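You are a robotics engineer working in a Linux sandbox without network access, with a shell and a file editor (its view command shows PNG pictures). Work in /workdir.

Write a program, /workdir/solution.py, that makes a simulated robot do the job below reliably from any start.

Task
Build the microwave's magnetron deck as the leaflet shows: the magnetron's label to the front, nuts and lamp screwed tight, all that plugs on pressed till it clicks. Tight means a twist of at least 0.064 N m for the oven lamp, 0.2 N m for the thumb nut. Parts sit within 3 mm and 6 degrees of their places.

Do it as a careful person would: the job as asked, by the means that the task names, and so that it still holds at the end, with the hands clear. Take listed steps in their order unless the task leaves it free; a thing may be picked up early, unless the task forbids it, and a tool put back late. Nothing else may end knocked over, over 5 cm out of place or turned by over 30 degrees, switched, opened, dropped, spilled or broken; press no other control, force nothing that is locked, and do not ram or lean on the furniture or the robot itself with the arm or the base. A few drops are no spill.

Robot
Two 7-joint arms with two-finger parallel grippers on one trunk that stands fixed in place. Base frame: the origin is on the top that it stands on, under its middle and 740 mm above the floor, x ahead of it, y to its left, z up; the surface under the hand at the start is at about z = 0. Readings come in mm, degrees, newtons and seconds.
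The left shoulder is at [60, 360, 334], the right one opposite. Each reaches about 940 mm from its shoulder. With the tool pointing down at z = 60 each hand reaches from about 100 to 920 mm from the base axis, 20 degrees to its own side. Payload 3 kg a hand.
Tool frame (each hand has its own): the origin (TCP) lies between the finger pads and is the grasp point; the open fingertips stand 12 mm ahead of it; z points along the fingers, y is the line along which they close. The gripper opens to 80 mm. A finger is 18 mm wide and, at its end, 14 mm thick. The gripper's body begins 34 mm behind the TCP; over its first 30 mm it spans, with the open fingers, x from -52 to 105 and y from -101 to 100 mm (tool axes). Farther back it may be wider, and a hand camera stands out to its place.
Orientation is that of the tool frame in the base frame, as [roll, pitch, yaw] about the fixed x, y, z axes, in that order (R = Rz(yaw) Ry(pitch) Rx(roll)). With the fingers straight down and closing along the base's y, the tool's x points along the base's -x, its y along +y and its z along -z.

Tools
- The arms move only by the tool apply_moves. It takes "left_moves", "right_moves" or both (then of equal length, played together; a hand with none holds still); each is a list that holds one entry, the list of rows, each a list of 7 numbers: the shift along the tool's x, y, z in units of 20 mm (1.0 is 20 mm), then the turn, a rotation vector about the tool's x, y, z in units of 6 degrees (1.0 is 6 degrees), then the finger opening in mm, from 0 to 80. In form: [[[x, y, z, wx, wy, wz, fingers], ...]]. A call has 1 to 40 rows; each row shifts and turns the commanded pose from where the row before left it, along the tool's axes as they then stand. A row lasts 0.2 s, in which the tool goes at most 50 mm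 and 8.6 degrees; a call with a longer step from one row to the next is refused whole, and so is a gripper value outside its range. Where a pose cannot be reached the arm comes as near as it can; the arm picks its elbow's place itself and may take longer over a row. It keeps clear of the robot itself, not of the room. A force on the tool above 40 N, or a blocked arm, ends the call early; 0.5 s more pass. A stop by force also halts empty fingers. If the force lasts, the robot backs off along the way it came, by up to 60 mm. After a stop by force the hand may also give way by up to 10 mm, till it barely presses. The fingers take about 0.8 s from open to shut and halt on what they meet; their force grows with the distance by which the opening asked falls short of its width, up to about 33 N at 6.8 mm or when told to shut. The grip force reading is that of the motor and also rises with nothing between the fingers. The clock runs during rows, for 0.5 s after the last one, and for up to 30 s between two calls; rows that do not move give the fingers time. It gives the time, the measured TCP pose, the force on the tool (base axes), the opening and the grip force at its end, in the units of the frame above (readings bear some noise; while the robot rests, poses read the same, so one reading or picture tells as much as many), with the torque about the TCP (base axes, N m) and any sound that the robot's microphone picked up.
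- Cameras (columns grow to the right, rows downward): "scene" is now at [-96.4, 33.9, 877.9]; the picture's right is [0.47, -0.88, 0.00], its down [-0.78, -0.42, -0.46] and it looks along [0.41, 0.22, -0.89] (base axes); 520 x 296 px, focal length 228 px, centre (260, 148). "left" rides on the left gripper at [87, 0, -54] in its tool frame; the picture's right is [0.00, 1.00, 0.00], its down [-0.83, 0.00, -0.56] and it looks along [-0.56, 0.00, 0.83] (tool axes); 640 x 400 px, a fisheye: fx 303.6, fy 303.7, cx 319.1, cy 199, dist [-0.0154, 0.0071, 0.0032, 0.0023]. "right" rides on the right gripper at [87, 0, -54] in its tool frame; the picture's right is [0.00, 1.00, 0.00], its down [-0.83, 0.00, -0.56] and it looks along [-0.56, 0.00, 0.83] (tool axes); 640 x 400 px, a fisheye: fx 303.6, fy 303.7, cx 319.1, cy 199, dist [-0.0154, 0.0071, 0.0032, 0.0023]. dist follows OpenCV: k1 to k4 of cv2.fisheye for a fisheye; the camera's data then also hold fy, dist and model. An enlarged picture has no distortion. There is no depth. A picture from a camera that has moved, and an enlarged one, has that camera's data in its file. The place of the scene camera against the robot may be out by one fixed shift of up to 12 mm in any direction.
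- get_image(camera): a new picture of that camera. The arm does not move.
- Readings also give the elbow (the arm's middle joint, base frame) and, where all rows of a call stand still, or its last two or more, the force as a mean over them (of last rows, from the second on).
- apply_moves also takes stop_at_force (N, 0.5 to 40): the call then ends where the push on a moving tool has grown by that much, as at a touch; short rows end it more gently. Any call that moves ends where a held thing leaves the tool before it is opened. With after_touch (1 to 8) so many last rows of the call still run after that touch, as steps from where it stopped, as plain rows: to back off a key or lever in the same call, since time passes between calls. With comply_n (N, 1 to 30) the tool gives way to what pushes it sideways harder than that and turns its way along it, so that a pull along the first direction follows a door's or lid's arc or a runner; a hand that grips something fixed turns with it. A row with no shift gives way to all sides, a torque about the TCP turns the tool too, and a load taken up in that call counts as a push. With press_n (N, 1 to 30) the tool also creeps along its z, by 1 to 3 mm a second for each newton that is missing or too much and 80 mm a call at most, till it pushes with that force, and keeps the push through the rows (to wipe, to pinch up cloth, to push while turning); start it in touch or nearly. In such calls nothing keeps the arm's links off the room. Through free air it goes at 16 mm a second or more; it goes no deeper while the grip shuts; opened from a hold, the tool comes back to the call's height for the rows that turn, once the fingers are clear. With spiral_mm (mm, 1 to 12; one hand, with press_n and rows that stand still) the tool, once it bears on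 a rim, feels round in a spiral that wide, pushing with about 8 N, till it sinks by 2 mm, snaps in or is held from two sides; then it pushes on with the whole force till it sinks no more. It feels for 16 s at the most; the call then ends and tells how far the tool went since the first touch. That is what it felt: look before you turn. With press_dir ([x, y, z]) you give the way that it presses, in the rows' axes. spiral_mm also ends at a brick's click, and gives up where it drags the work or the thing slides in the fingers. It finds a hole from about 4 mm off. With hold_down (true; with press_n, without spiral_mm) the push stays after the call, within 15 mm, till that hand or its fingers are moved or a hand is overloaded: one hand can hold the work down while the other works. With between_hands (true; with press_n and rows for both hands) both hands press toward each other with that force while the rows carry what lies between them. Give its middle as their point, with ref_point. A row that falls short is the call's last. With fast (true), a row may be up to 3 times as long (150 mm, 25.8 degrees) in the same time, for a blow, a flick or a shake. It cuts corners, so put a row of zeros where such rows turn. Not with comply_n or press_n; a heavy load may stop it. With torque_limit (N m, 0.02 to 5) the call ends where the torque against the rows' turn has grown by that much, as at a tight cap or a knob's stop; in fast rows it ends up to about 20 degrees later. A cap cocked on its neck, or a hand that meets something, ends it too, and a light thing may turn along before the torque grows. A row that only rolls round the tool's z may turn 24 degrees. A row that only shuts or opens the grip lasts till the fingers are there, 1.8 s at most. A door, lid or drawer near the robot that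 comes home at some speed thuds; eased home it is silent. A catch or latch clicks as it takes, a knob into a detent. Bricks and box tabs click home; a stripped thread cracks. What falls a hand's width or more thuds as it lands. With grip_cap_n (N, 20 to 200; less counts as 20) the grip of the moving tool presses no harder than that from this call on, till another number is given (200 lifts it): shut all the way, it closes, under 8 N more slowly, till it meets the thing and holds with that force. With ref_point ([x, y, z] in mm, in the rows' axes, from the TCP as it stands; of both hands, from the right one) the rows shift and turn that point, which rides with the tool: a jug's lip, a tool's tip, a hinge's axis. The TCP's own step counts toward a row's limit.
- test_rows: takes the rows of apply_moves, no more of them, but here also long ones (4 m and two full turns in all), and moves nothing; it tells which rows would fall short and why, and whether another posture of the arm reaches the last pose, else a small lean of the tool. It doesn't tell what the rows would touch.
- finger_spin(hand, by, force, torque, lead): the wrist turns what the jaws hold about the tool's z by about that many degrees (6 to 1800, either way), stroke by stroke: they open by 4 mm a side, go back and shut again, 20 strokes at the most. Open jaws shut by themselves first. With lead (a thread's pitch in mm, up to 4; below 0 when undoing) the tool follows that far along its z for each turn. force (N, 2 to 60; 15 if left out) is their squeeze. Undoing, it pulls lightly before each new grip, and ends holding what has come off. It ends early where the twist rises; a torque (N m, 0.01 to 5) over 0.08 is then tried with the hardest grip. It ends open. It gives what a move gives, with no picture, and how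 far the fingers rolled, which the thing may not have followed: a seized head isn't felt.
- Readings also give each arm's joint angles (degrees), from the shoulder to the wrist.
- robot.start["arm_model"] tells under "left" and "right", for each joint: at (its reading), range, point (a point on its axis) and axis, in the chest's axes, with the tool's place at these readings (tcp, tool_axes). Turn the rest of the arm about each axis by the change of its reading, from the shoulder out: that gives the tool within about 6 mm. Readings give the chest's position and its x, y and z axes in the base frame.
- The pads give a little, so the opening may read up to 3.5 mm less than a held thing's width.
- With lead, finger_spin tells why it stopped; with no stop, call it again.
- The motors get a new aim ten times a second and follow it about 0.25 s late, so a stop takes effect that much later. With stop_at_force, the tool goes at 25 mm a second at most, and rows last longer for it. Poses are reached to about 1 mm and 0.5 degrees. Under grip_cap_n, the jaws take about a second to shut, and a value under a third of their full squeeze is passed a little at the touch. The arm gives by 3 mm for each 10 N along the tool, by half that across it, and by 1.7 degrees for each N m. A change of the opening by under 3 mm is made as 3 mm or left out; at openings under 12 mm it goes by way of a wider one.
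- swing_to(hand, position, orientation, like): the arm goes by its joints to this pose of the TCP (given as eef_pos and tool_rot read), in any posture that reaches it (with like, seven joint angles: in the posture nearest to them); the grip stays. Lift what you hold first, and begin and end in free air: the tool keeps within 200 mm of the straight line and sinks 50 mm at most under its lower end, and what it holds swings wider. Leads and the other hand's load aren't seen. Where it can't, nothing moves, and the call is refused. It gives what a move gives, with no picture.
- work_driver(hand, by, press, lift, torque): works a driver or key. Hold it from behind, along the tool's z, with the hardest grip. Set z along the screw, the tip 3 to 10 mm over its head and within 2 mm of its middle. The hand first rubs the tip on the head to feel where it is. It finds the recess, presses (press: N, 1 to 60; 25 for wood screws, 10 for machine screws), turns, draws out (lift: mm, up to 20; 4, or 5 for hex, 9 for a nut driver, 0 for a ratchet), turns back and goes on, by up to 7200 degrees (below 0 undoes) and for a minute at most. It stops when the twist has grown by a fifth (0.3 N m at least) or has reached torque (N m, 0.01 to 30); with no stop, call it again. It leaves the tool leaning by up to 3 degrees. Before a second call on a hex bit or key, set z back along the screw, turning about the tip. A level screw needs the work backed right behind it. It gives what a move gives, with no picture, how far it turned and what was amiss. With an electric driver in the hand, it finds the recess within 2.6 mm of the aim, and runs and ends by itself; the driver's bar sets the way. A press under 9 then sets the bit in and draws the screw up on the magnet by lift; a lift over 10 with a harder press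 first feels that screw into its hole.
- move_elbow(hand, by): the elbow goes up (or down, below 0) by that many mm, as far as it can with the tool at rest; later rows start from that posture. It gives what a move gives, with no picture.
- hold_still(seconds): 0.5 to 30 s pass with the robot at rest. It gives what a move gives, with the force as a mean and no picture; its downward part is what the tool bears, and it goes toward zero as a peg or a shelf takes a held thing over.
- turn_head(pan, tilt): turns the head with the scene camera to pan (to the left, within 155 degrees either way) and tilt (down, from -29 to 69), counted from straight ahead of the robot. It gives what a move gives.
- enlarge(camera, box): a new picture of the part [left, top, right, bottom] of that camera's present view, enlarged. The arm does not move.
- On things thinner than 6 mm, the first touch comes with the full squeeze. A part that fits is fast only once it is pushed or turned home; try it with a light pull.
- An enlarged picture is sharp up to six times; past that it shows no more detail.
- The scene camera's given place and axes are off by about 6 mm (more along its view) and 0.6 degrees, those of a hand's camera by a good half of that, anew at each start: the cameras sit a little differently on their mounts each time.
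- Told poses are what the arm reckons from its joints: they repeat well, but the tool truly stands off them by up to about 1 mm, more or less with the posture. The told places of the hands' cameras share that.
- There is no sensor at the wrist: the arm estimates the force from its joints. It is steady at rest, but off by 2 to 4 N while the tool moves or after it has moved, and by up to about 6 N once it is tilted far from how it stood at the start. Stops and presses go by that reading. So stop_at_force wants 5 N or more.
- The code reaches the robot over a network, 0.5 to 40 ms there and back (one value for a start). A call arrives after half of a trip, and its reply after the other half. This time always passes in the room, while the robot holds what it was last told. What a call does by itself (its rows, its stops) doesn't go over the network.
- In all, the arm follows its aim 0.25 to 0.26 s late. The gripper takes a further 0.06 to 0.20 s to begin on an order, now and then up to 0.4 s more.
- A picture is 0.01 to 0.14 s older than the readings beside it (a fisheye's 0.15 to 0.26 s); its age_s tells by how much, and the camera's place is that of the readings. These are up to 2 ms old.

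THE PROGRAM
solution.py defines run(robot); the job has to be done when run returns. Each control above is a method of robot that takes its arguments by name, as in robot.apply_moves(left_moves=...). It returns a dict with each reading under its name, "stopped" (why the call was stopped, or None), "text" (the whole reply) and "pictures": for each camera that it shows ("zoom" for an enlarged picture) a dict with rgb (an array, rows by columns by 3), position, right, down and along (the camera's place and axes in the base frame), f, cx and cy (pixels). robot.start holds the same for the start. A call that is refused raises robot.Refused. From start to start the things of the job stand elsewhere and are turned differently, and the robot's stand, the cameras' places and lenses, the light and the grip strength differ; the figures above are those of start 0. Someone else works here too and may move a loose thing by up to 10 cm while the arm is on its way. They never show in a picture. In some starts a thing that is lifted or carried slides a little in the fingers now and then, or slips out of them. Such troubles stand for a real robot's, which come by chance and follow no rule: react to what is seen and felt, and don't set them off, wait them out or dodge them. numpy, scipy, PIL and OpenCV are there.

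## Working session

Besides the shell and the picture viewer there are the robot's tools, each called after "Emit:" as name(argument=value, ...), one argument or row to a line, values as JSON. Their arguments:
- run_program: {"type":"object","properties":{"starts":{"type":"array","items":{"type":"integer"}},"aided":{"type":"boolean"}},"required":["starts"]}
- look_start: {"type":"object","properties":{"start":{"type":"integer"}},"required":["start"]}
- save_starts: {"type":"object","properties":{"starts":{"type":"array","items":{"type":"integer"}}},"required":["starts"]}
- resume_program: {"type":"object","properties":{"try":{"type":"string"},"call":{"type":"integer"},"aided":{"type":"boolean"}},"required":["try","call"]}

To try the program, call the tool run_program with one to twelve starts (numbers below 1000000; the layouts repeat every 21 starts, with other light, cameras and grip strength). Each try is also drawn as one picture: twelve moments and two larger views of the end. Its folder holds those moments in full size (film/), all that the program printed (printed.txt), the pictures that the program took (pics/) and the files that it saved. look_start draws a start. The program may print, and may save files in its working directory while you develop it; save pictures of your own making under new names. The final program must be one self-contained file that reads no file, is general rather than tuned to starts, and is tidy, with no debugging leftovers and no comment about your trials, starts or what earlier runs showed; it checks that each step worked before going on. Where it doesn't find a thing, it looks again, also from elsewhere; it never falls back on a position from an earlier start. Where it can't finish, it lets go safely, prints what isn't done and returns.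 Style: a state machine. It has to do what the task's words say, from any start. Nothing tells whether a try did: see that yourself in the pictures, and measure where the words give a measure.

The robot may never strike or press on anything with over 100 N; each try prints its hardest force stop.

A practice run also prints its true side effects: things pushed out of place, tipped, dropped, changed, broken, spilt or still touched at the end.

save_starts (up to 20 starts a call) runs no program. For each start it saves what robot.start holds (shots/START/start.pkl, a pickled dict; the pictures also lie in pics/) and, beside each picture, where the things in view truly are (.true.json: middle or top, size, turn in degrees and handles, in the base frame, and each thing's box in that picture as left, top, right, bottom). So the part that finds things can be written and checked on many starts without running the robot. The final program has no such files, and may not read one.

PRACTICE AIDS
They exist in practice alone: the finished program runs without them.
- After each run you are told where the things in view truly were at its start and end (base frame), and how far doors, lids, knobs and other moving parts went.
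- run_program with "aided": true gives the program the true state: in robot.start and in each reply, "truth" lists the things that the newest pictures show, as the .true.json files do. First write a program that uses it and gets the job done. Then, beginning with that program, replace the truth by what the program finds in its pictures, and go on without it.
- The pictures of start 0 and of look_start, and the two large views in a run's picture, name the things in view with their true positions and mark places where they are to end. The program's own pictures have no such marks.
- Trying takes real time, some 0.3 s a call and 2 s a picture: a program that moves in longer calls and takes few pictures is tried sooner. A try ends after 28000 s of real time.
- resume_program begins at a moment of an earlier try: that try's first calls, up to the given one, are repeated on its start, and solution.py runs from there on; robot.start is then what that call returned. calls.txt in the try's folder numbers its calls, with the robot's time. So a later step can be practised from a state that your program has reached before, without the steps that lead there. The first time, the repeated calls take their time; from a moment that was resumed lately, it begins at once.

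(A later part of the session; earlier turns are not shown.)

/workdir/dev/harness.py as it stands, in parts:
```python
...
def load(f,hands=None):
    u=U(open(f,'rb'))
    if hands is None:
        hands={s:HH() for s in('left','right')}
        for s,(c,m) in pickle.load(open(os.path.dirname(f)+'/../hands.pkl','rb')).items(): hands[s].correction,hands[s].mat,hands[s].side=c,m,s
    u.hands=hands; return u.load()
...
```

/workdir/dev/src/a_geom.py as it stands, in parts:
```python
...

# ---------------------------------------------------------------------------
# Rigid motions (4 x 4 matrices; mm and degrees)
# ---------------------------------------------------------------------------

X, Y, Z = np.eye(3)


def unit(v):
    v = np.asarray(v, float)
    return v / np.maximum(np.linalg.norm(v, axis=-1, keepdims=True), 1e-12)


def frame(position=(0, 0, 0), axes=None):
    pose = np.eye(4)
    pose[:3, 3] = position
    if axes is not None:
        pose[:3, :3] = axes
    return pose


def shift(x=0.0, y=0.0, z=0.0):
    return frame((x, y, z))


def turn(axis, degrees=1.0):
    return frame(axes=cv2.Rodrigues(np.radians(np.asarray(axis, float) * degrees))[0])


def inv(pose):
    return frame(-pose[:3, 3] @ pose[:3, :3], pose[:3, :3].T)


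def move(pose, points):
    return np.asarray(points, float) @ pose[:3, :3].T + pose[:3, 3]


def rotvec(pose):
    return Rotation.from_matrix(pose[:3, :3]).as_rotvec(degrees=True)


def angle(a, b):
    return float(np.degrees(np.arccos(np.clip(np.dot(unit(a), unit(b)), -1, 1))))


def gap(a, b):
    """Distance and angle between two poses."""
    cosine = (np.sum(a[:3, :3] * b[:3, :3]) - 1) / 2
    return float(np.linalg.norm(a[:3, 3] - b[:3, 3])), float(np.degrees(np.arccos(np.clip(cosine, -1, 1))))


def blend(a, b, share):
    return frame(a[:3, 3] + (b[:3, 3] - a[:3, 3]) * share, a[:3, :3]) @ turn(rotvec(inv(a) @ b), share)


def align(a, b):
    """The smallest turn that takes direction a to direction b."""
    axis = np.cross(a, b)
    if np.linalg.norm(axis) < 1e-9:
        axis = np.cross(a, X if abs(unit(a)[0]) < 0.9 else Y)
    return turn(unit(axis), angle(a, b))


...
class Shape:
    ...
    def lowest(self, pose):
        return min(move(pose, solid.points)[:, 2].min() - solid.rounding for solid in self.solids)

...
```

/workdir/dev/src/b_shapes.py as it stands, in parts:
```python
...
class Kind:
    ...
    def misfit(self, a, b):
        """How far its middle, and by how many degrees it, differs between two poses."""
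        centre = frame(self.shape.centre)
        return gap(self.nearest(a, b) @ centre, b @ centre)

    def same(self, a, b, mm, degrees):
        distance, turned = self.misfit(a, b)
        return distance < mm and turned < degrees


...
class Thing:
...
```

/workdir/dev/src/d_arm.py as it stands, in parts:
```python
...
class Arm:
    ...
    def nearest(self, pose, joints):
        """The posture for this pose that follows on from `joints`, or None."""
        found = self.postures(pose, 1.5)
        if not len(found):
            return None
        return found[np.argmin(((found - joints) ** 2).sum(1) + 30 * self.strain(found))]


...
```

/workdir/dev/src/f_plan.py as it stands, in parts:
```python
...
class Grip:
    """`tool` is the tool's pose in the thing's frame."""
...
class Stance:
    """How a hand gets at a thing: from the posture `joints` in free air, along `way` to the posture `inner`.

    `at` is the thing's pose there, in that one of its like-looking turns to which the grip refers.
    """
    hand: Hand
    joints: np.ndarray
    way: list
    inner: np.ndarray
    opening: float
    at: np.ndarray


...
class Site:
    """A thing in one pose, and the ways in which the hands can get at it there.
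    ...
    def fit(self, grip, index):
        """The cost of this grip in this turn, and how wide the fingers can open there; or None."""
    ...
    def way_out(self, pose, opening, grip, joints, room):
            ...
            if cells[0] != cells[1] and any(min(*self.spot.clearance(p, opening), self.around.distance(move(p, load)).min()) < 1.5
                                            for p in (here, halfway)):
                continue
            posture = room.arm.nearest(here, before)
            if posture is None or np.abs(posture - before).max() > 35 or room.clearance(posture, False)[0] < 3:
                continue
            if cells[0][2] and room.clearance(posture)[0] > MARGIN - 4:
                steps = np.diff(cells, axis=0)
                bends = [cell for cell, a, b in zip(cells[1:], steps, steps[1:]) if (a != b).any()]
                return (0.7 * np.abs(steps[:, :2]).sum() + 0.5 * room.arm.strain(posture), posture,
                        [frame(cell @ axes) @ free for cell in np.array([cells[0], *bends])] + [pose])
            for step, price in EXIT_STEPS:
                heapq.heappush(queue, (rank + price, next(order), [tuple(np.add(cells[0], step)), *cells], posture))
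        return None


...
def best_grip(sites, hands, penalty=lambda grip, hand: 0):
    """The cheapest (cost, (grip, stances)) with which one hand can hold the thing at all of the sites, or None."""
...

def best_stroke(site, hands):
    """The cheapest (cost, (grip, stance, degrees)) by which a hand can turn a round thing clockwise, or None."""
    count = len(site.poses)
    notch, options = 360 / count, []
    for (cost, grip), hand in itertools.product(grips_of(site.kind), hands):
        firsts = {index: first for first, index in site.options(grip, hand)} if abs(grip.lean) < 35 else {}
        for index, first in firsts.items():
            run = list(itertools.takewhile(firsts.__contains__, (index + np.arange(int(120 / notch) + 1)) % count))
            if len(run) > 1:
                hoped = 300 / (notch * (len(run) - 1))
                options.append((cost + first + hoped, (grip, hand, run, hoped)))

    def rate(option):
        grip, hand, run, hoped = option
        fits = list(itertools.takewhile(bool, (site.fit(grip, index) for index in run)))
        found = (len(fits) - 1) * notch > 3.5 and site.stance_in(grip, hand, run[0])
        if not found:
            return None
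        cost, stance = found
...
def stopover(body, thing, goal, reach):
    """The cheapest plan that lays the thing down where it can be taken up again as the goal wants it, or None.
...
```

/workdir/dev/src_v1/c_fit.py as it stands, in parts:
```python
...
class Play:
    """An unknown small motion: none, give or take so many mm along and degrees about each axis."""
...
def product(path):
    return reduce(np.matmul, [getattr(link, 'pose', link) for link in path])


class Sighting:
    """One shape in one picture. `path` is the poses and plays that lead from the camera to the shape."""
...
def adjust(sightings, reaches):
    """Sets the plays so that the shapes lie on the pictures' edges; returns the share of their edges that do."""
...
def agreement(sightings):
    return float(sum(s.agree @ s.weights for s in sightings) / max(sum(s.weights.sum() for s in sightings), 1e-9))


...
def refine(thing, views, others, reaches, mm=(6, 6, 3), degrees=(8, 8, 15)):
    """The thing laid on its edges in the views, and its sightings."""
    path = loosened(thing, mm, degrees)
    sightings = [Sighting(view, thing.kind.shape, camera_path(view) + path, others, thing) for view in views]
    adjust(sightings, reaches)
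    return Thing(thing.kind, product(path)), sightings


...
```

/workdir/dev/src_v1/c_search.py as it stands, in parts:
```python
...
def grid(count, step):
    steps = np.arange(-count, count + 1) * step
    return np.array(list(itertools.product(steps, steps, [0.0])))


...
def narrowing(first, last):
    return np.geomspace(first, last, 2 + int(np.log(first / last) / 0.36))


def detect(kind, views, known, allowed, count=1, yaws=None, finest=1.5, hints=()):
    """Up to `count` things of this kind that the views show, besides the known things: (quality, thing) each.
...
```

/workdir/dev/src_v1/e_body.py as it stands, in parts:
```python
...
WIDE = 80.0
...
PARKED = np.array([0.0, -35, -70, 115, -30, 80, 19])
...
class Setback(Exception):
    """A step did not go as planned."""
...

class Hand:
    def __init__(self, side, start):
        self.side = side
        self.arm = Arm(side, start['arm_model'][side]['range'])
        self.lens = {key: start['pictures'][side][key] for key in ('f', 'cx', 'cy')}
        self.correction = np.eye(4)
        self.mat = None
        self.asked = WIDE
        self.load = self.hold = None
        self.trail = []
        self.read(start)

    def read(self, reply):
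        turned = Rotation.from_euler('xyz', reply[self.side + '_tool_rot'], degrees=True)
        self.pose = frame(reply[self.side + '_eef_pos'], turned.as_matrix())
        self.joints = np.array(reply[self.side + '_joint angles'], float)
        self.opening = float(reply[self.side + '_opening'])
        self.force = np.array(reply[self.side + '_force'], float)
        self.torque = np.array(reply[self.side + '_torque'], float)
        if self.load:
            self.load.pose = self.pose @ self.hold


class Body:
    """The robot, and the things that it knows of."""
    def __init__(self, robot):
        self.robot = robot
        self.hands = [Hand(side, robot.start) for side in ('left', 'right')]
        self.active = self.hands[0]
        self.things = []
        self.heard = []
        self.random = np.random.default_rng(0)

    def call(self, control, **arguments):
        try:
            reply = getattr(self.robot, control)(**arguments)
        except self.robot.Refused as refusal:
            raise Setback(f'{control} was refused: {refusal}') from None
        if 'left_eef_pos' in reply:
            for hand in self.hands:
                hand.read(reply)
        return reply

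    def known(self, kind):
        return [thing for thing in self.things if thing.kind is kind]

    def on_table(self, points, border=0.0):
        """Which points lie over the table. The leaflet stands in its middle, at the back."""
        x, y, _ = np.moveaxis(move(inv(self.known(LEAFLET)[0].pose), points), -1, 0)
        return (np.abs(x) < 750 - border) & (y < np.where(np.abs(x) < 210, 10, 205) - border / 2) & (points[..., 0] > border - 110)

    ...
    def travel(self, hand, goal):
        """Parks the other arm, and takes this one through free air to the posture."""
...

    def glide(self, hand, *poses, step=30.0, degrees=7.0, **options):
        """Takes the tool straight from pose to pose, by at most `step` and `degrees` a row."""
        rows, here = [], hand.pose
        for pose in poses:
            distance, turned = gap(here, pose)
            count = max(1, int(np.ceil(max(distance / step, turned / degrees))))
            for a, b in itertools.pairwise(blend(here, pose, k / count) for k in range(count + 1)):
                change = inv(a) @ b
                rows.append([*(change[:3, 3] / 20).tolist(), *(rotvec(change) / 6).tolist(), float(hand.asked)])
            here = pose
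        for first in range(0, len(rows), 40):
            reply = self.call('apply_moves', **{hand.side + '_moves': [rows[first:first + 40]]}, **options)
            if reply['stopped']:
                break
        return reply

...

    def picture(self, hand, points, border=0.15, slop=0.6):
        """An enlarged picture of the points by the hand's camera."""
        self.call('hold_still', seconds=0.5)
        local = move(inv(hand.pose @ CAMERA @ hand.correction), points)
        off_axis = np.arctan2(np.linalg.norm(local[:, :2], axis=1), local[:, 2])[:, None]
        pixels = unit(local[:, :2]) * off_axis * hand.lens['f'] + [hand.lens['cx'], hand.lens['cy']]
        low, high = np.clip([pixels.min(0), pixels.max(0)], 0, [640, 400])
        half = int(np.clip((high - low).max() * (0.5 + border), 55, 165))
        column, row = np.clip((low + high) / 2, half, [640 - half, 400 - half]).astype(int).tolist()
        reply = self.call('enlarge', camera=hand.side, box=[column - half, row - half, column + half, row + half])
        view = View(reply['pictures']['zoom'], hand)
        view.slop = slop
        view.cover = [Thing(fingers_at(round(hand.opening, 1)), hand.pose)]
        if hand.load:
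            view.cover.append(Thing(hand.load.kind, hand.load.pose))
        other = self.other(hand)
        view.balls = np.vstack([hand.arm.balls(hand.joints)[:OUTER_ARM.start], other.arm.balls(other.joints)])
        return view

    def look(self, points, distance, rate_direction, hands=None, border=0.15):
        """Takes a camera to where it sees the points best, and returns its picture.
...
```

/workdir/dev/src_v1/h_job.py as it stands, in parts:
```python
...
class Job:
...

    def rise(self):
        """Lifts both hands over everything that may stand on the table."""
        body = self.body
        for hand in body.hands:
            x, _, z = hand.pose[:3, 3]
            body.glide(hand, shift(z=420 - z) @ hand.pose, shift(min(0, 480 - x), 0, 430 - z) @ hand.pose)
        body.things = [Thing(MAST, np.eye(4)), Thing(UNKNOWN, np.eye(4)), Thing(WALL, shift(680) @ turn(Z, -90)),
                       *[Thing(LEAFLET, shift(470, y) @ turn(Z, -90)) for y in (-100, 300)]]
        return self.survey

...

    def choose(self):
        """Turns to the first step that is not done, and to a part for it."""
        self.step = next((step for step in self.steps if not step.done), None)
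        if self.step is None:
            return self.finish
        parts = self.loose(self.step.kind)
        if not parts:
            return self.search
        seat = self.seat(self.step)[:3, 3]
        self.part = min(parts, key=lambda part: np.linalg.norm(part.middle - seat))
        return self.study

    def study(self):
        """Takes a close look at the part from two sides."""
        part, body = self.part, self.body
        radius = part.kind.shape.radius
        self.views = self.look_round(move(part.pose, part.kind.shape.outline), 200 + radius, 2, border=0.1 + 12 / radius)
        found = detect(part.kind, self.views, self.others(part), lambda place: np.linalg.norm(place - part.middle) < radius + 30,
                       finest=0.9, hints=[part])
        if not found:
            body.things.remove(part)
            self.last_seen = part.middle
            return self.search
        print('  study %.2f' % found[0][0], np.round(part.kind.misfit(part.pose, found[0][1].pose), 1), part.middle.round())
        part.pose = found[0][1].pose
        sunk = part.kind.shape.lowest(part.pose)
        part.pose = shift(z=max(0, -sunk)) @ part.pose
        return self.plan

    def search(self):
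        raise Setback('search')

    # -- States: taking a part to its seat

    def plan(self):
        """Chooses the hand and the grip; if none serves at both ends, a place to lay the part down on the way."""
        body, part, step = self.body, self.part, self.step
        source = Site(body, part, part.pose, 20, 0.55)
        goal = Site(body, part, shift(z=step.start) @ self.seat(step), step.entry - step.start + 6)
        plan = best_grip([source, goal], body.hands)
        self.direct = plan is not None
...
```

View /tmp/m.png

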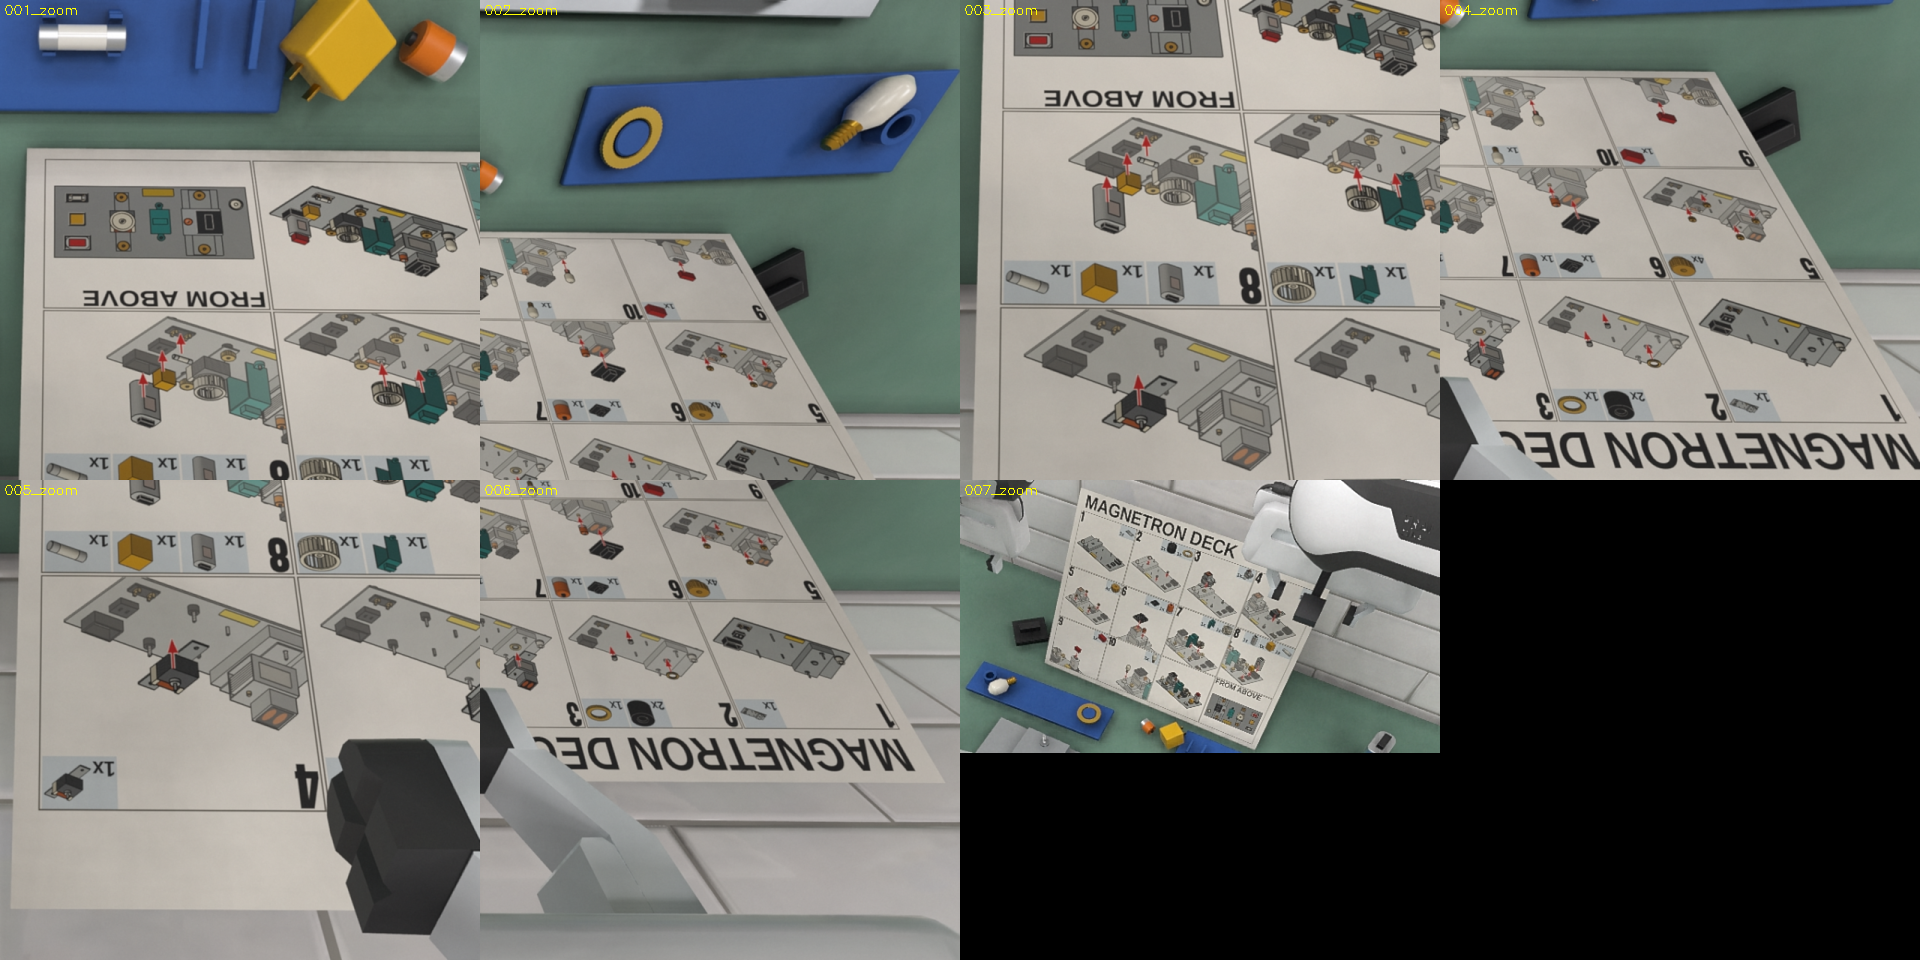

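```bash
cd /workdir/dev; rm -rf src_v2; cp -r src src_v2; python3 - <<'E'
import re
p='src/e_body.py'; s=open(p).read()
s=s.replace('''class Hand:
''','''def rows_along(poses, opening, step=30.0, degrees=8.0):
    """Rows that take the tool straight from pose to pose, by at most `step` and `degrees` each."""
    rows = []
    for start, end in itertools.pairwise(poses):
        distance, turned = gap(start, end)
        count = max(1, int(np.ceil(max(distance / step, turned / degrees))))
        for a, b in itertools.pairwise(blend(start, end, k / count) for k in range(count + 1)):
            change = inv(a) @ b
            rows.append([*(change[:3, 3] / 20).tolist(), *(rotvec(change) / 6).tolist(), float(opening)])
    return rows


def still_rows(count, opening):
    return [[0.0] * 6 + [float(opening)]] * count


class Hand:
    """`load` is the thing it holds, `hold` that thing's pose in the tool's frame, `trail` its way back to free air."""

''')
s=s.replace('''        self.heard = []
''','''        self.clicked = False
''')
s=s.replace('''                hand.read(reply)
        return reply
''','''                hand.read(reply)
        self.clicked |= any(sound in str(reply.get('heard')) for sound in ('snap', 'click'))
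        if self.active.load and (self.active.opening < 3 or 'left the tool' in str(reply.get('stopped'))):
            self.active.load = None
            raise Setback('the part slipped out of the fingers')
        return reply
''')
a=s.index('    def glide('); b=s.index('    def picture(')
s=s[:a]+'''    def play(self, hand, rows, **options):
        for first in range(0, len(rows), 40):
            reply = self.call('apply_moves', **{hand.side + '_moves': [rows[first:first + 40]]}, **options)
            if reply['stopped']:
                break
        return reply

    def glide(self, hand, *poses, step=30.0, degrees=7.0, **options):
        return self.play(hand, rows_along([hand.pose, *poses], hand.asked, step, degrees), **options)

    def ensure_reach(self, hand, *poses):
        """Asks the robot whether the tool can go straight from pose to pose."""
        rows = rows_along([hand.pose, *poses], hand.asked, 40, 20)[:40]
        text = self.call('test_rows', **{hand.side + '_moves': [rows]})['text']
        if 'fall short' in text:
            hand.arm.shunned.append(hand.joints)
            raise Setback(text)

    def feel(self, hand, *poses):
        """Glides slowly in among the things, through what should be free air, and notes the way back."""
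        self.ensure_reach(hand, *poses)
        for pose in poses:
            hand.trail.append(hand.pose)
            self.glide(hand, pose, step=5, degrees=2, stop_at_force=10)
            if gap(hand.pose, pose)[0] > 3:
                hand.arm.shunned.append(hand.joints)
                raise Setback('the hand met something')

    def back_out(self, hand):
        """Goes back to free air by the way the hand came."""
        trail, hand.trail = hand.trail[::-1], []
        if trail and self.glide(hand, *trail, step=10, degrees=4)['stopped']:
            hand.trail = [trail[-1], frame(trail[-1][:3, 3] * Z - hand.pose[:3, 3] * Z) @ hand.pose]
            raise Setback('the hand was stopped on its way out')

    def open_to(self, hand, opening, **options):
        hand.asked = opening
        self.play(hand, still_rows(2, opening), **options)

    def press(self, hand, force, rows, **options):
        """Pushes straight down."""
        self.play(hand, still_rows(rows, hand.asked), press_n=force, press_dir=(-hand.pose[2, :3]).tolist(), **options)

    def stroke(self, hand, arc, closed, squeeze):
        """Takes the tool along the arc with the fingers at `closed`, and back with them open.

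        Returns the torque about the vertical with which it was held back at the arc's end.
        """
        there = (rows_along([hand.pose, arc[0]], hand.asked) + still_rows(1, closed) + rows_along(arc, closed)
                 + still_rows(2, closed))
        stopped = self.play(hand, there, grip_cap_n=squeeze)['stopped']
        torque = hand.torque[2]
        print(' %.2f' % torque, end='')  # dev
        if stopped or self.play(hand, still_rows(1, hand.asked) + rows_along(arc[::-1], hand.asked))['stopped']:
            raise Setback('the hand met something as it turned')
        return torque

'''+s[b:]
open(p,'w').write(s)

p='src/f_plan.py'; s=open(p).read()
s=s.replace('''    """How a hand gets at a thing: from the posture `joints` in free air, along `way` to the posture `inner`.

    `at` is the thing's pose there, in that one of its like-looking turns to which the grip refers.
''','''    """How a hand gets at a thing: from the posture `joints` in free air to the posture `inner`.

    `way` holds the shifts of the tool from its last pose at the start, at each bend, and where the thing comes free.
    `at` is the thing's pose, in that one of its like-looking turns to which the grip refers.
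''')
s=s.replace('''[frame(cell @ axes) @ free for cell in np.array([cells[0], *bends])] + [pose])''','''[frame(cell @ axes) @ free @ inv(pose) for cell in np.array([cells[0], *bends])])''')
s=s.replace('''        bends = [cell for cell, a, b in zip(cells[1:], steps, steps[1:]) if (a != b).any()]''','''        bends = [cell for cell, a, b in zip(cells[1:], steps, steps[1:]) if (a != b).any()]''')
s=s.replace("def best_stroke(site, hands):","def best_stroke(site, hands, penalty=lambda grip, hand: 0):")
s=s.replace("options.append((cost + first + hoped, (grip, hand, run, hoped)))","options.append((cost + first + hoped + penalty(grip, hand), (grip, hand, run, hoped)))")
open(p,'w').write(s)
E
cat > src/g_steps.py <<'E'
# ---------------------------------------------------------------------------
# The leaflet's steps
# ---------------------------------------------------------------------------

@dataclass(eq=False)
class Step:
    """A part goes on its base at `seat` (in the base's frame).

    entry: the height over the seat at which the two first meet.  bearing: the height at which it stops when rightly
    aimed and not pushed.  clicks: it is pressed home.  twist, lead: the torque in N m to which it is screwed, and its
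    thread's pitch.  fast: it has clicked or come tight.
    """
    kind: Kind
    base: Kind
    seat: np.ndarray
    entry: float
    bearing: float = 1.0
    clicks: bool = False
    twist: float = 0.0
    lead: float = 0.0
    part: Thing = None
    fast: bool = False


def leaflet_steps():
    return [*[Step(GROMMET, DECK, shift(65, 68 * side, 12), 32) for side in BOTH],
            Step(GASKET, DECK, shift(-110, 0, 36), 4, 2),
            Step(MAGNETRON, DECK, shift(-110, 0, 40.3), 20),
            Step(MOTOR, DECK, shift(65, 0, 24), 20),
            *[Step(NUT, DECK, shift(-110, 75 * side, 43.3), 15.3, 5.5, twist=0.2, lead=1) for side in BOTH],
            *[Step(NUT, DECK, shift(65, 68 * side, 27.8), 16.2, 5.5, twist=0.2, lead=1) for side in BOTH],
            Step(LID, MAGNETRON, shift(-16, 0, 77), 8, clicks=True),
            Step(CUTOUT, MAGNETRON, shift(30, 0, 55), 6, clicks=True),
            Step(DUCT, DECK, shift(-18, 0, 12), 15),
            Step(WHEEL, MOTOR, shift(0, 0, 39.6), 14, clicks=True),
            Step(RELAY, DECK, shift(165, -5, 24), 8, 6, clicks=True),
            Step(FUSE, DECK, shift(165, -66, 25.3), 6, 2.5, clicks=True),
            Step(CAPACITOR, DECK, shift(165, 60, 12), 22, clicks=True),
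            Step(BOOT, CAPACITOR, shift(0, 0, 79), 10, clicks=True),
            Step(LAMP, DECK, shift(-190, -50, 16), 16, 8, twist=0.064, lead=2.8)]


E
python3 - <<'E'
p='/workdir/dev/src/h_job.py'; s=open(p).read()
survey=s[s.index('    def rise(self):'):s.index('    def choose(self):')]
open(p,'w').write('''# ---------------------------------------------------------------------------
# The job, as a state machine: each state returns the next
# ---------------------------------------------------------------------------

SURVEY_SPOTS = ((470, 700), (170, 700), (470, 380), (190, 380), (190, 70), (470, 70), (470, -240), (190, -240),
                (170, -560), (470, -560))
PARTS = {MAGNETRON: 1, MOTOR: 1, DUCT: 1, LID: 1, WHEEL: 1, CAPACITOR: 1, RELAY: 1, GASKET: 1, BOOT: 1, LAMP: 1,
         CUTOUT: 1, FUSE: 1, NUT: 4, GROMMET: 2}
TOUCH = 8.0
MOST_SETBACKS = 4


def from_above(slant, avoided=()):
    """Rates directions to look from: best at this slant, and well away from those already used."""
    return lambda direction: (abs(angle(direction, Z) - slant) / 13
                              + sum(max(0, 55 - angle(direction, used)) / 10 for used in avoided))


def around(centre, radius):
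    return centre + radius * np.vstack([X, -X, Y, -Y, Z, -Z])


def corners_of(thing):
    return move(thing.pose, thing.kind.shape.corners)


class Job:
    """`source` and `goal` are the stances in which the part is taken up and put down; `direct` tells that the goal is
    its seat, and `target` is where the hand has seen that seat."""

    def __init__(self, robot):
        self.body = Body(robot)
        self.steps = leaflet_steps()
        self.step = self.part = self.hand = self.grip = self.source = self.goal = self.target = None
        self.direct = True
        self.views, self.tried, self.refuted = [], [], []
        self.setbacks = self.misses = 0

    def run(self):
        state = self.rise
        while state:
            try:
                state = state()
            except Setback as setback:
                state = self.after(setback)

    def after(self, setback):
        """The state that follows a setback."""
        print('SETBACK', setback)  # dev
        self.setbacks += 1
        if self.setbacks <= MOST_SETBACKS:
            return self.recover
        print(f'Giving up: {setback}')
        return self.give_up

    # -- What is where

    def others(self, *left_out):
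        return [thing for thing in self.body.things if thing not in left_out and thing.kind is not UNKNOWN]

    def fitted(self):
        return [step.part for step in self.steps if step.part]

    def loose(self, kind):
        return [thing for thing in self.body.known(kind) if thing not in self.fitted()]

    def base(self):
        return self.body.known(self.step.base)[0]

    def seat(self):
        return self.base().pose @ self.step.seat

    def look_round(self, points, distance, count, slant=35, border=0):
        """Pictures of the points from several sides, and from yet others after each setback."""
        views = []
        used = [DIRECTIONS[k] for k in self.body.random.integers(len(DIRECTIONS), size=min(self.setbacks, 2))]
        for _ in range(count):
            views.append(self.body.look(points, distance, from_above(slant, used), border=border))
            used.append(views[-1].pose[:3, 3] - points.mean(0))
        return views

    def take_stock(self, views, kinds):
        """Adds the things of these kinds that are missing and show in the views."""
        body = self.body

        def allowed(place):
            return body.on_table(place) and sum(np.linalg.norm((place - spot)[:2]) < 25 for spot in self.refuted) < 2

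        for kind in kinds:
            missing = PARTS.get(kind, 1) - len(body.known(kind))
            if missing > 0:
                body.things += [thing for _, thing in detect(kind, views, self.others(), allowed, missing)]

    def shift_deck(self, pose):
        """Notes that the deck, with all that is on it, now stands so."""
        change = pose @ inv(self.body.known(DECK)[0].pose)
        print('  deck shifted', (pose[:3, 3] - self.body.known(DECK)[0].pose[:3, 3]).round(1), rotvec(change).round(2))  # dev
        for thing in self.body.known(DECK) + self.fitted():
            thing.pose = change @ thing.pose

    def sight_part(self):
        """Takes a picture of the loose part and sets its pose by that and the earlier ones."""
        part, others = self.part, self.others(self.part)
        view = self.body.picture(self.hand, corners_of(part), 0.3, slop=0.1)
        alone, sightings = refine(part, [view], others, narrowing(3.5, 0.9), (3, 3, 1), 0.5)
        print('  part %.2f share %.2f' % (agreement(sightings), sightings[0].share), end='')  # dev
        if sightings[0].share > 0.25:
            if agreement(sightings) < 0.25:
                raise Setback(f'the {part.kind.name} is not where it was')
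            for earlier in self.views:
                earlier.slop = max(earlier.slop, 0.4 if earlier.hand is view.hand else 3.0)
            self.views.append(view)
            found, _ = refine(alone, self.views, others, narrowing(3.5, 0.7), 1.5, 2)
            print('', (found.middle - part.middle).round(1), np.round(part.kind.misfit(found.pose, part.pose), 1), end='')  # dev
            part.pose = part.kind.nearest(found.pose, part.pose)
        print()  # dev

    def sight_load(self, view):
        """Finds how the part lies in the fingers; it may have slid down or swung between them."""
        hand, fits = self.hand, []
        down = unit(-hand.pose[2, :3] * [1, 0, 1])
        for slide, swing in [(0, 0), *itertools.product((0, 4, 8), (-18, -6, 6, 18)), (4, 0), (8, 0), (-4, 0)]:
            path = [frame(slide * down) @ turn(Y, swing), Play((1.0, 0.4, 0.7), (1.5, 5, 1.5)), hand.hold]
            held = Sighting(view, hand.load.kind.shape, [inv(view.pose) @ view.cover[0].pose, *path], (), view.cover[1])
            agreed = adjust([held], narrowing(2.5, 0.6))
            fits.append((agreed * (0.8 if fits else 1), product(path)))
        agreed, hold = max(fits, key=lambda fit: fit[0])
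        print('  in hand %.2f (%.2f, next %.2f)' % (agreed, fits[0][0], max(f[0] for f in fits[1:])), (hold @ inv(hand.hold))[:3, 3].round(1), rotvec(hold @ inv(hand.hold)).round(1), end='')  # dev
        if agreed > 0.2:
            hand.hold, hand.load.pose = hold, hand.pose @ hold

    def sight_seat(self):
        """The seat's pose by the pictures in `views`, or None if its base does not show where it was."""
        base = self.base()
        others, stiff = self.others(base, self.hand.load), base.kind is DECK
        fits = [refine(base, self.views, others, narrowing(reach, 0.6), reach / 2.5, (0.2, 0.2, reach / 12) if stiff else 1)
                for reach in (2.5, 7)]
        found, sightings = max(fits, key=lambda fit: agreement(fit[1]) * (1 if fit is fits[0] else 0.85))
        print('  base %.2f %.2f' % tuple(agreement(f[1]) for f in fits), ((found.pose @ self.step.seat)[:3, 3] - self.seat()[:3, 3]).round(1), rotvec(found.pose @ inv(base.pose)).round(2))  # dev
        return found.pose @ self.step.seat if agreement(sightings) > 0.2 else None

    def sight_target(self):
        """Takes a picture of the seat and of the part, and sets `target` by it."""
        hand, kind = self.hand, self.step.kind
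        points = np.vstack([corners_of(self.part), corners_of(Thing(kind, self.target)), around(self.target[:3, 3], 25)])
        self.views.append(self.body.picture(hand, points, 0.1, slop=0.1))
        if hand.load:
            self.sight_load(self.views[-1])
        seat = self.sight_seat()
        if seat is None:
            raise Setback(f'the {self.step.base.name} is not where it was')
        self.target = kind.nearest(seat, self.target)

    def close_in(self, stance, sight):
        """Takes the hand from free air to the end of the stance's way, looking before and after.

        `sight` takes a picture and gives the tool's last pose by it; so does this.
        """
        tool = sight()
        self.body.feel(self.hand, *[offset @ tool for offset in stance.way[1:]])
        return sight()

    def height(self):
        """How far the part in the hand is over its seat."""
        return float(self.part.pose[2, 3] - self.target[2, 3])

    def penalty(self, grip, hand):
        """Grips like those that have been tried on this part come later."""
        return sum(2 + 3 * (grip is old) for old, side in self.tried if side == hand.side and abs(grip.lean - old.lean) < 15)

    # -- States: getting to know the table

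'''+survey+'''    def choose(self):
        """Turns to the first step that is not done, and to the nearest part for it."""
        self.step = next((step for step in self.steps if not step.part), None)
        if self.step is None:
            return self.finish
        parts = self.loose(self.step.kind)
        if not parts:
            return self.search
        self.part = min(parts, key=lambda part: np.linalg.norm(part.middle - self.seat()[:3, 3]))
        return self.study

    def study(self):
        """Takes a close look from two sides at the part and at what lies next to it."""
        body, part, kind = self.body, self.part, self.part.kind
        radius, middle = kind.shape.radius, frame(kind.shape.centre)
        self.views = self.look_round(np.vstack([corners_of(part), around(part.middle, 32)]), 200 + radius, 2, border=0.2)
        hints = [part] + [Thing(kind, part.pose @ middle @ turn(Z, 180) @ inv(middle))] * (kind.fold == 1)
        found = detect(kind, self.views, self.others(part), lambda place: np.linalg.norm(place - part.middle) < radius + 50,
                       finest=0.9, hints=hints)
        if not found:
            body.things.remove(part)
            self.refuted.append(part.middle)
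            raise Setback(f'the {kind.name} is not where it was')
        print('  study %.2f' % found[0][0], np.round(kind.misfit(part.pose, found[0][1].pose), 1), found[0][1].middle.round(), found[0][1].pose[2, :3].round(2))  # dev
        part.pose = shift(z=max(0, -kind.shape.lowest(found[0][1].pose))) @ found[0][1].pose
        for thing in self.others(part, *self.fitted()):
            if (thing.kind in PARTS or thing.kind in TRAYS) and thing.kind.shape.distance(move(inv(thing.pose), [part.middle]))[0] < radius + 40:
                seen, sightings = refine(thing, self.views, self.others(thing), narrowing(4, 0.9), (3, 3, 1.5), 1 if thing.kind.flat else 3)
                print('    next to', thing.kind.name, '%.2f %.2f' % (agreement(sightings), max(s.share for s in sightings)), (seen.middle - thing.middle).round(1))  # dev
                if agreement(sightings) > 0.3 and max(sighting.share for sighting in sightings) > 0.2:
                    thing.pose = seen.pose
        return self.verdict() or self.plan

    def search(self):
        """Looks for a part for this step: round where it was last, then all over the table and from other sides."""
        body, kind = self.body, self.step.kind
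        last = self.part.middle if self.part and self.part.kind is kind else self.seat()[:3, 3]
        spots = sorted(SURVEY_SPOTS, key=lambda spot: np.linalg.norm(spot - last[:2]))
        self.take_stock(self.look_round(grid(2, 60) + [*last[:2], 10], 400, 2, 20), [kind])
        for slant in (15, 40):
            views = []
            for x, y in spots:
                if self.loose(kind):
                    return self.choose
                views += self.look_round(grid(3, 63) + [x, y, 5], 470, 1, slant)
                self.take_stock(views[-3:], [kind])
            body.things = [thing for thing in body.things if thing.kind not in PARTS or thing in self.fitted()]
            self.take_stock(views, dict.fromkeys([kind, *PARTS]))
        if self.loose(kind):
            return self.choose
        self.setbacks += 3
        raise Setback(f'no {kind.name} is to be seen')

    # -- States: taking a part to its seat

    def goal_sites(self):
        """The part where it is let go on its seat; a round one also in finer turns."""
        step = self.step
        height = step.bearing - 1 if step.twist else 0
        for notch in (15, 3)[:1 + (step.kind.fold == ROUND)]:
            yield Site(self.body, self.part, shift(z=height) @ self.seat(), step.entry - height + 6, notch=notch)

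    def plan(self):
        """Chooses the hand and the grip; if none serves at both ends, a place to lay the part down on the way."""
        body, part = self.body, self.part
        source = Site(body, part, part.pose, max(20, self.step.entry + 4), 0.55)
        for goal in self.goal_sites():
            plan = best_grip([source, goal], body.hands, self.penalty)
            if plan:
                break
        self.direct = plan is not None
        if not self.direct and best_grip([source], body.hands) and best_grip([goal], body.hands):
            plan = stopover(body, part, goal, lambda site: best_grip([source, site], body.hands, self.penalty))
        if plan is None:
            raise Setback(f'there is no way to bring the {part.kind.name} to its seat')
        self.grip, (self.source, self.goal) = plan[1]
        self.hand = self.source.hand
        self.tried.append((self.grip, self.hand.side))
        print('  plan %.1f' % plan[0], self.hand.side, 'lean', self.grip.lean, 'width', self.grip.width, 'direct', self.direct, 'open %.0f %.0f' % (self.source.opening, self.goal.opening), 'way', len(self.source.way), len(self.goal.way))  # dev
        return self.pick

    def pick(self):
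        """Goes down round the part with open fingers, grips it and lifts it."""
        body, hand, part, stance = self.body, self.hand, self.part, self.source
        body.travel(hand, stance.joints)
        body.open_to(hand, stance.opening)
        part.pose = part.kind.nearest(part.pose, stance.at)

        def sight():
            self.sight_part()
            return part.pose @ self.grip.tool

        tool = self.close_in(stance, sight)
        body.feel(hand, stance.way[-1] @ tool, tool)
        body.open_to(hand, 0, grip_cap_n=200)
        print('  gripped %.1f of %.1f' % (hand.opening, self.grip.width), np.round(gap(hand.pose, tool), 1))  # dev
        if abs(hand.opening + 1.5 - self.grip.width) > 4.5:
            raise Setback(f'the fingers missed the {part.kind.name}')
        hold = inv(hand.pose) @ part.pose
        seated = hold @ self.grip.tool
        hand.load, hand.hold = part, shift(y=-seated[1, 3]) @ align(seated[:3, 1], Y) @ hold
        if body.glide(hand, hand.trail[-1], step=5, stop_at_force=20)['stopped']:
            hand.load = None
            raise Setback(f'the {part.kind.name} does not come free')
        hand.trail.pop()
        self.misses = 0
        return self.carry if self.direct else self.set_down

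    def replan(self):
        """Chooses anew where to take the part, as it now lies in the fingers."""
        body, hand = self.body, self.hand
        body.back_out(hand)
        self.grip = Grip(inv(hand.hold), hand.opening + 1, self.grip.lean)
        for goal in self.goal_sites():
            plan = goal.stance(self.grip, hand) if self.misses < 4 else None
            if plan:
                break
        self.direct = plan is not None
        plan = plan or stopover(body, self.part, goal, lambda site: site.stance(self.grip, hand))
        if plan is None:
            raise Setback(f'there is no place to put the {self.part.kind.name}')
        self.goal = plan[1]
        return self.carry if self.direct else self.set_down

    def carry(self):
        """Brings the part over its seat."""
        body, hand, stance = self.body, self.hand, self.goal
        body.travel(hand, stance.joints)
        self.views, self.target = [], self.step.kind.nearest(self.seat(), stance.at)
        self.sight_target()
        slid, swung = gap(inv(hand.hold), self.grip.tool)
        if slid > 4 or swung > 8:
            return self.replan
        raised = frame(Z * (stance.at[2, 3] - self.seat()[2, 3]))
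        body.feel(hand, *[offset @ raised @ self.target @ inv(hand.hold) for offset in stance.way[1:]])
        return self.insert

    def insert(self):
        """Lines the part up by sight and lowers it till it bears. If it lands on a rim, tries again, then by feel."""
        body, hand, step = self.body, self.hand, self.step
        self.sight_target()
        tool = self.target @ inv(hand.hold)
        over = shift(z=step.entry + 6) @ tool
        body.ensure_reach(hand, over, shift(z=step.bearing) @ tool)
        body.feel(hand, shift(z=step.entry + 3) @ tool)
        hand.trail[-1] = over
        body.clicked = False
        print('  off', (hand.pose[:3, 3] - tool[:3, 3]).round(1), rotvec(hand.pose @ inv(tool)).round(1), end='')  # dev
        body.glide(hand, shift(z=min(step.bearing - 3, 0)) @ tool, step=1.2, stop_at_force=TOUCH)
        print('  down to %.1f' % self.height(), hand.force.round(1))  # dev
        rim = (step.entry + step.bearing) / 2
        if self.height() > rim and self.misses and not body.clicked:
            body.press(hand, 12, 3, spiral_mm=3)
            print('  spiral to %.1f' % self.height(), (hand.pose[:3, 3] - tool[:3, 3]).round(1), hand.force.round(1))  # dev
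        if self.height() <= rim or body.clicked:
            return self.press
        self.misses += 1
        body.glide(hand, hand.trail.pop(), step=3)
        if self.misses >= 4:
            raise Setback(f'the {step.kind.name} does not go in')
        return self.insert

    def press(self):
        """Pushes the part home: till it clicks, if it is one that does."""
        body, step = self.body, self.step
        if step.clicks:
            for force in (20, 30):
                if not body.clicked:
                    body.press(self.hand, force, 8)
                    print('  pressed to %.1f' % self.height(), self.hand.force.round(1), body.clicked)  # dev
            step.fast = body.clicked
        elif self.height() > step.bearing + 0.5:
            body.press(self.hand, 12, 6)
            print('  pressed to %.1f' % self.height(), self.hand.force.round(1), body.clicked)  # dev
        self.let_go()
        return self.check

    def set_down(self):
        """Lays the part on the table."""
        body, hand, stance = self.body, self.hand, self.goal
        body.travel(hand, stance.joints)
        self.sight_load(body.picture(hand, corners_of(self.part), 0.2))
        tool = stance.at @ inv(hand.hold)
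        body.feel(hand, *[offset @ tool for offset in stance.way[1:]])
        hand.trail.append(hand.pose)
        body.glide(hand, shift(z=-2) @ tool, step=1.5, stop_at_force=6)
        self.let_go()
        body.back_out(hand)
        self.setbacks += 0.5
        return self.study

    def let_go(self):
        """Opens the fingers and lifts them off the part."""
        body, hand = self.body, self.hand
        hand.load = None
        body.open_to(hand, self.goal.opening)
        body.glide(hand, frame(Z * (hand.trail.pop() - hand.pose)[2, 3]) @ hand.pose, step=5)

    def screw(self):
        """Turns the part clockwise, stroke by stroke, till it is tight."""
        body, step = self.body, self.step
        for notch in (15, 2):
            plan = best_stroke(Site(body, self.part, self.seat(), step.entry + 6, notch=notch), body.hands, self.penalty)
            if plan:
                break
        else:
            raise Setback(f'there is no way to turn the {step.kind.name}')
        self.grip, self.goal, degrees = plan[1]
        self.hand = hand = self.goal.hand
        print('  stroke %.1f' % plan[0], hand.side, 'lean', self.grip.lean, 'span', degrees, 'open', self.goal.opening, 'way', len(self.goal.way))  # dev
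        self.tried.append((self.grip, hand.side))
        body.travel(hand, self.goal.joints)
        body.open_to(hand, self.goal.opening)
        self.views, self.target = [], self.goal.at

        def sight():
            self.sight_target()
            return self.target @ self.grip.tool

        tool = self.close_in(self.goal, sight)
        body.feel(hand, self.goal.way[-1] @ tool, tool)
        axis, sink = frame(self.target[:3, 3]), 0.7 + step.lead * degrees / 360
        arc = [axis @ shift(z=sink * (0.5 - share)) @ turn(Z, -degrees * share) @ inv(axis) @ tool
               for share in np.linspace(0, 1, 1 + int(np.ceil(degrees / 7.9)))]
        body.ensure_reach(hand, *arc)
        idle = np.mean([body.stroke(hand, arc, hand.asked, 20) for _ in range(2)])
        tight = 0
        for _ in range(int((step.bearing + 4) / step.lead * 360 / degrees)):
            twist = body.stroke(hand, arc, 0, 30 if step.twist > 0.1 else 20) - idle
            tight = tight + 1 if twist > step.twist + 0.06 else 0
            if tight == 2:
                break
        print()  # dev
        step.fast = tight == 2
        self.let_go()
        return self.check

    def check(self):
        """Looks at the part from just above it and from free air."""
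        body, hand, part = self.body, self.hand, self.part
        if self.step.fast:
            part.pose = self.target
        self.views = [body.picture(hand, corners_of(part), 0.4, slop=0.1)]
        body.back_out(hand)
        self.views.append(body.picture(hand, np.vstack([corners_of(part), around(part.middle, 40)]), 0.2, slop=0.1))
        found, sightings = refine(part, self.views, self.others(part), narrowing(3, 0.7), 2, 3)
        print('  check %.2f share %.2f' % (agreement(sightings), max(s.share for s in sightings)), end='')  # dev
        part.pose = found.pose
        self.setbacks += 0.5
        return agreement(sightings) > 0.25 and self.verdict() or self.study

    def verdict(self):
        """The next state if the views show the part on its seat, else None."""
        step, part = self.step, self.part
        seat = self.hand and np.linalg.norm(part.pose[:3, 3] - self.seat()[:3, 3]) < 30 and self.sight_seat()
        if not isinstance(seat, np.ndarray):
            return None
        offset = part.kind.nearest(inv(seat) @ part.pose, np.eye(4))
        print('  verdict', offset[:3, 3].round(1), rotvec(offset).round(1), step.fast)  # dev
        if step.twist and not step.fast and part.kind.same(offset, shift(z=np.clip(offset[2, 3], 0, step.bearing + 2)), 3, 10):
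            part.pose = self.seat() @ shift(z=offset[2, 3])
            return self.screw
        if not (part.kind.same(offset, np.eye(4), 3, 8) if step.fast
                else not step.clicks and not step.twist and part.kind.same(offset, np.eye(4), 2.5, 4.5)):
            step.fast = False
            return None
        part.pose, step.part = self.seat() @ (np.eye(4) if step.fast else offset), part
        self.setbacks, self.tried, self.refuted = 0, [], []
        for hand in self.body.hands:
            hand.arm.shunned = []
        return self.choose

    # -- States: setbacks, and the end

    def recover(self):
        """Gets the hands back to free air, and takes the step up again."""
        body, hand = self.body, self.body.active
        if hand.load:
            return self.replan
        if hand.trail:
            body.open_to(hand, min(WIDE, max(hand.asked, self.grip.width + 6)))
        body.back_out(hand)
        if self.step is None:
            return self.survey if self.steps[0].part is None else self.finish
        return self.study if self.part in self.loose(self.step.kind) else self.search

    def finish(self):
        """Takes both hands away from the work."""
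        for hand in self.body.hands[::1 if self.body.active is self.body.hands[0] else -1]:
            self.body.travel(hand, PARKED)
        return self.report

    def give_up(self):
        """Lowers what is held till it bears, lets go, and leaves."""
        body, hand = self.body, self.body.active
        with contextlib.suppress(Setback):
            if hand.load:
                hand.trail.append(hand.pose)
                body.glide(hand, shift(z=-2 - hand.load.kind.shape.lowest(hand.load.pose)) @ hand.pose, step=5, stop_at_force=6)
                hand.load = None
        with contextlib.suppress(Setback):
            body.open_to(hand, min(WIDE, hand.opening + 10))
            self.finish()
        return self.report

    def report(self):
        undone = [step.kind.name for step in self.steps if not step.part]
        print('Not done: ' + ', '.join(undone) if undone else 'The magnetron deck is built.')


def run(robot):
    Job(robot).run()
''')
E
sed -i '1i import contextlib' src/a_geom.py; python3 -c "import lib"; cat /workdir/runs/015_start1/log.txt | head -40; python3 ck.py 015_start1
```

```text
rise -1  t=0.00 real 0 cpu 0
survey -1  t=3.80 real 3 cpu 0
  [v1]  [v2]  [v3]  [v4]  [v5]  [v6]  [v7]  [v8]  [v9]  [v10]  [v11]  [v12]  [v13]  [v14]  [v15]  [v16]  [v17]  [v18]study 0 grommet t=97.80 real 123 cpu 22
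  [v19]  [v20]  study 0.74 [0.7 0.4] [ 127. -119.    6.]
plan 0 grommet t=127.60 real 146 cpu 26
  plan 4.2 left lean 0 width 19 direct True
pick 0 grommet t=127.60 real 147 cpu 28
  [v21]  track 0.71 0.71 [0.28 0.03 0.15] [0.3 0.1]
  [v22]  track 0.72 0.70 [ 0.12  0.04 -0.15] [0.2 0. ]
  gripped 15.2 of 19.0 [0.54 0.16]
aim 0 grommet t=142.90 real 159 cpu 28
  [v23]  in hand 0.31 [-0.35 -0.02  0.    0.14 -0.25  0.  ]
  base 0.48 [ 1.07 -0.41 -0.34] [-0.08  0.04 -0.06]
  [v24]  in hand 0.35 [-0.26  0.01  0.08  0.   -0.47 -0.  ]
  base 0.45 [ 1.09 -0.41 -0.35] [-0.08  0.05 -0.07]
insert 0 grommet t=151.00 real 169 cpu 28
  off [ 0.52 -0.14 35.62] [-0.09  0.04  0.2 ]
  down to -0.2 True [-2.7  0.3  0.8] None
let_go 0 grommet t=159.60 real 176 cpu 28
  [v25]check 0 grommet t=165.30 real 181 cpu 28
  [v26]  check 0.77 [-0.2 -1.2 -0.1] [ 0.3 -0.2  0. ]
study 1 grommet t=166.30 real 183 cpu 28
  [v27]  [v28]  study 0.73 [1.2 1. ] [  81. -165.    6.]
plan 1 grommet t=180.30 real 196 cpu 32
  plan 5.6 left lean 0 width 19 direct True
pick 1 grommet t=180.30 real 197 cpu 33
  REFUSED swing_to swing_to was refused: it found no way there; nothing moved [ 56.  15.  28. 144. -18.  24.  -5.] from [ 52.  16.  32. 141. -20.  26. -17.] [  82. -105.   94.] [  89. -124.  108.]
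  [v29]  track 0.74 0.72 [0.19 0.16 0.01] [0.2 0.1]
  [v30]  track 0.74 0.72 [ 0.05  0.04 -0.08] [0.1 0. ]
  gripped 14.8 of 19.0 [0.8  0.39]
aim 1 grommet t=203.40 real 215 cpu 34
  [v31]  in hand 0.32 [ 0.03  0.01  0.19 -0.01  0.28 -0.  ]
  base 0.67 [ 0.36 -0.1   0.04] [-0.01 -0.03  0.  ]
  [v32]  in hand 0.32 [-0.05 -0.04  0.07  0.2  -0.57  0.  ]
  base 0.65 [ 0.35 -0.26 -0.06] [-0.03 -0.03 -0.01]
insert 1 grommet t=212.80 real 228 cpu 34
  off [-0.04  0.18 35.23] [-0.29 -0.39 -0.3 ]
  down to 0.0 True [-1.7 -0.3  1.1] None
let_go 1 grommet t=221.30 real 237 cpu 34
  [v33]check 1 grommet t=226.90 real 242 cpu 34
015_start1: choose 0 grommet -> 69; choose 1 grommet -> 104; choose 2 motor -> 144; choose 3 nut -> 181; choose -1 t=383.20 -> 245; 
```

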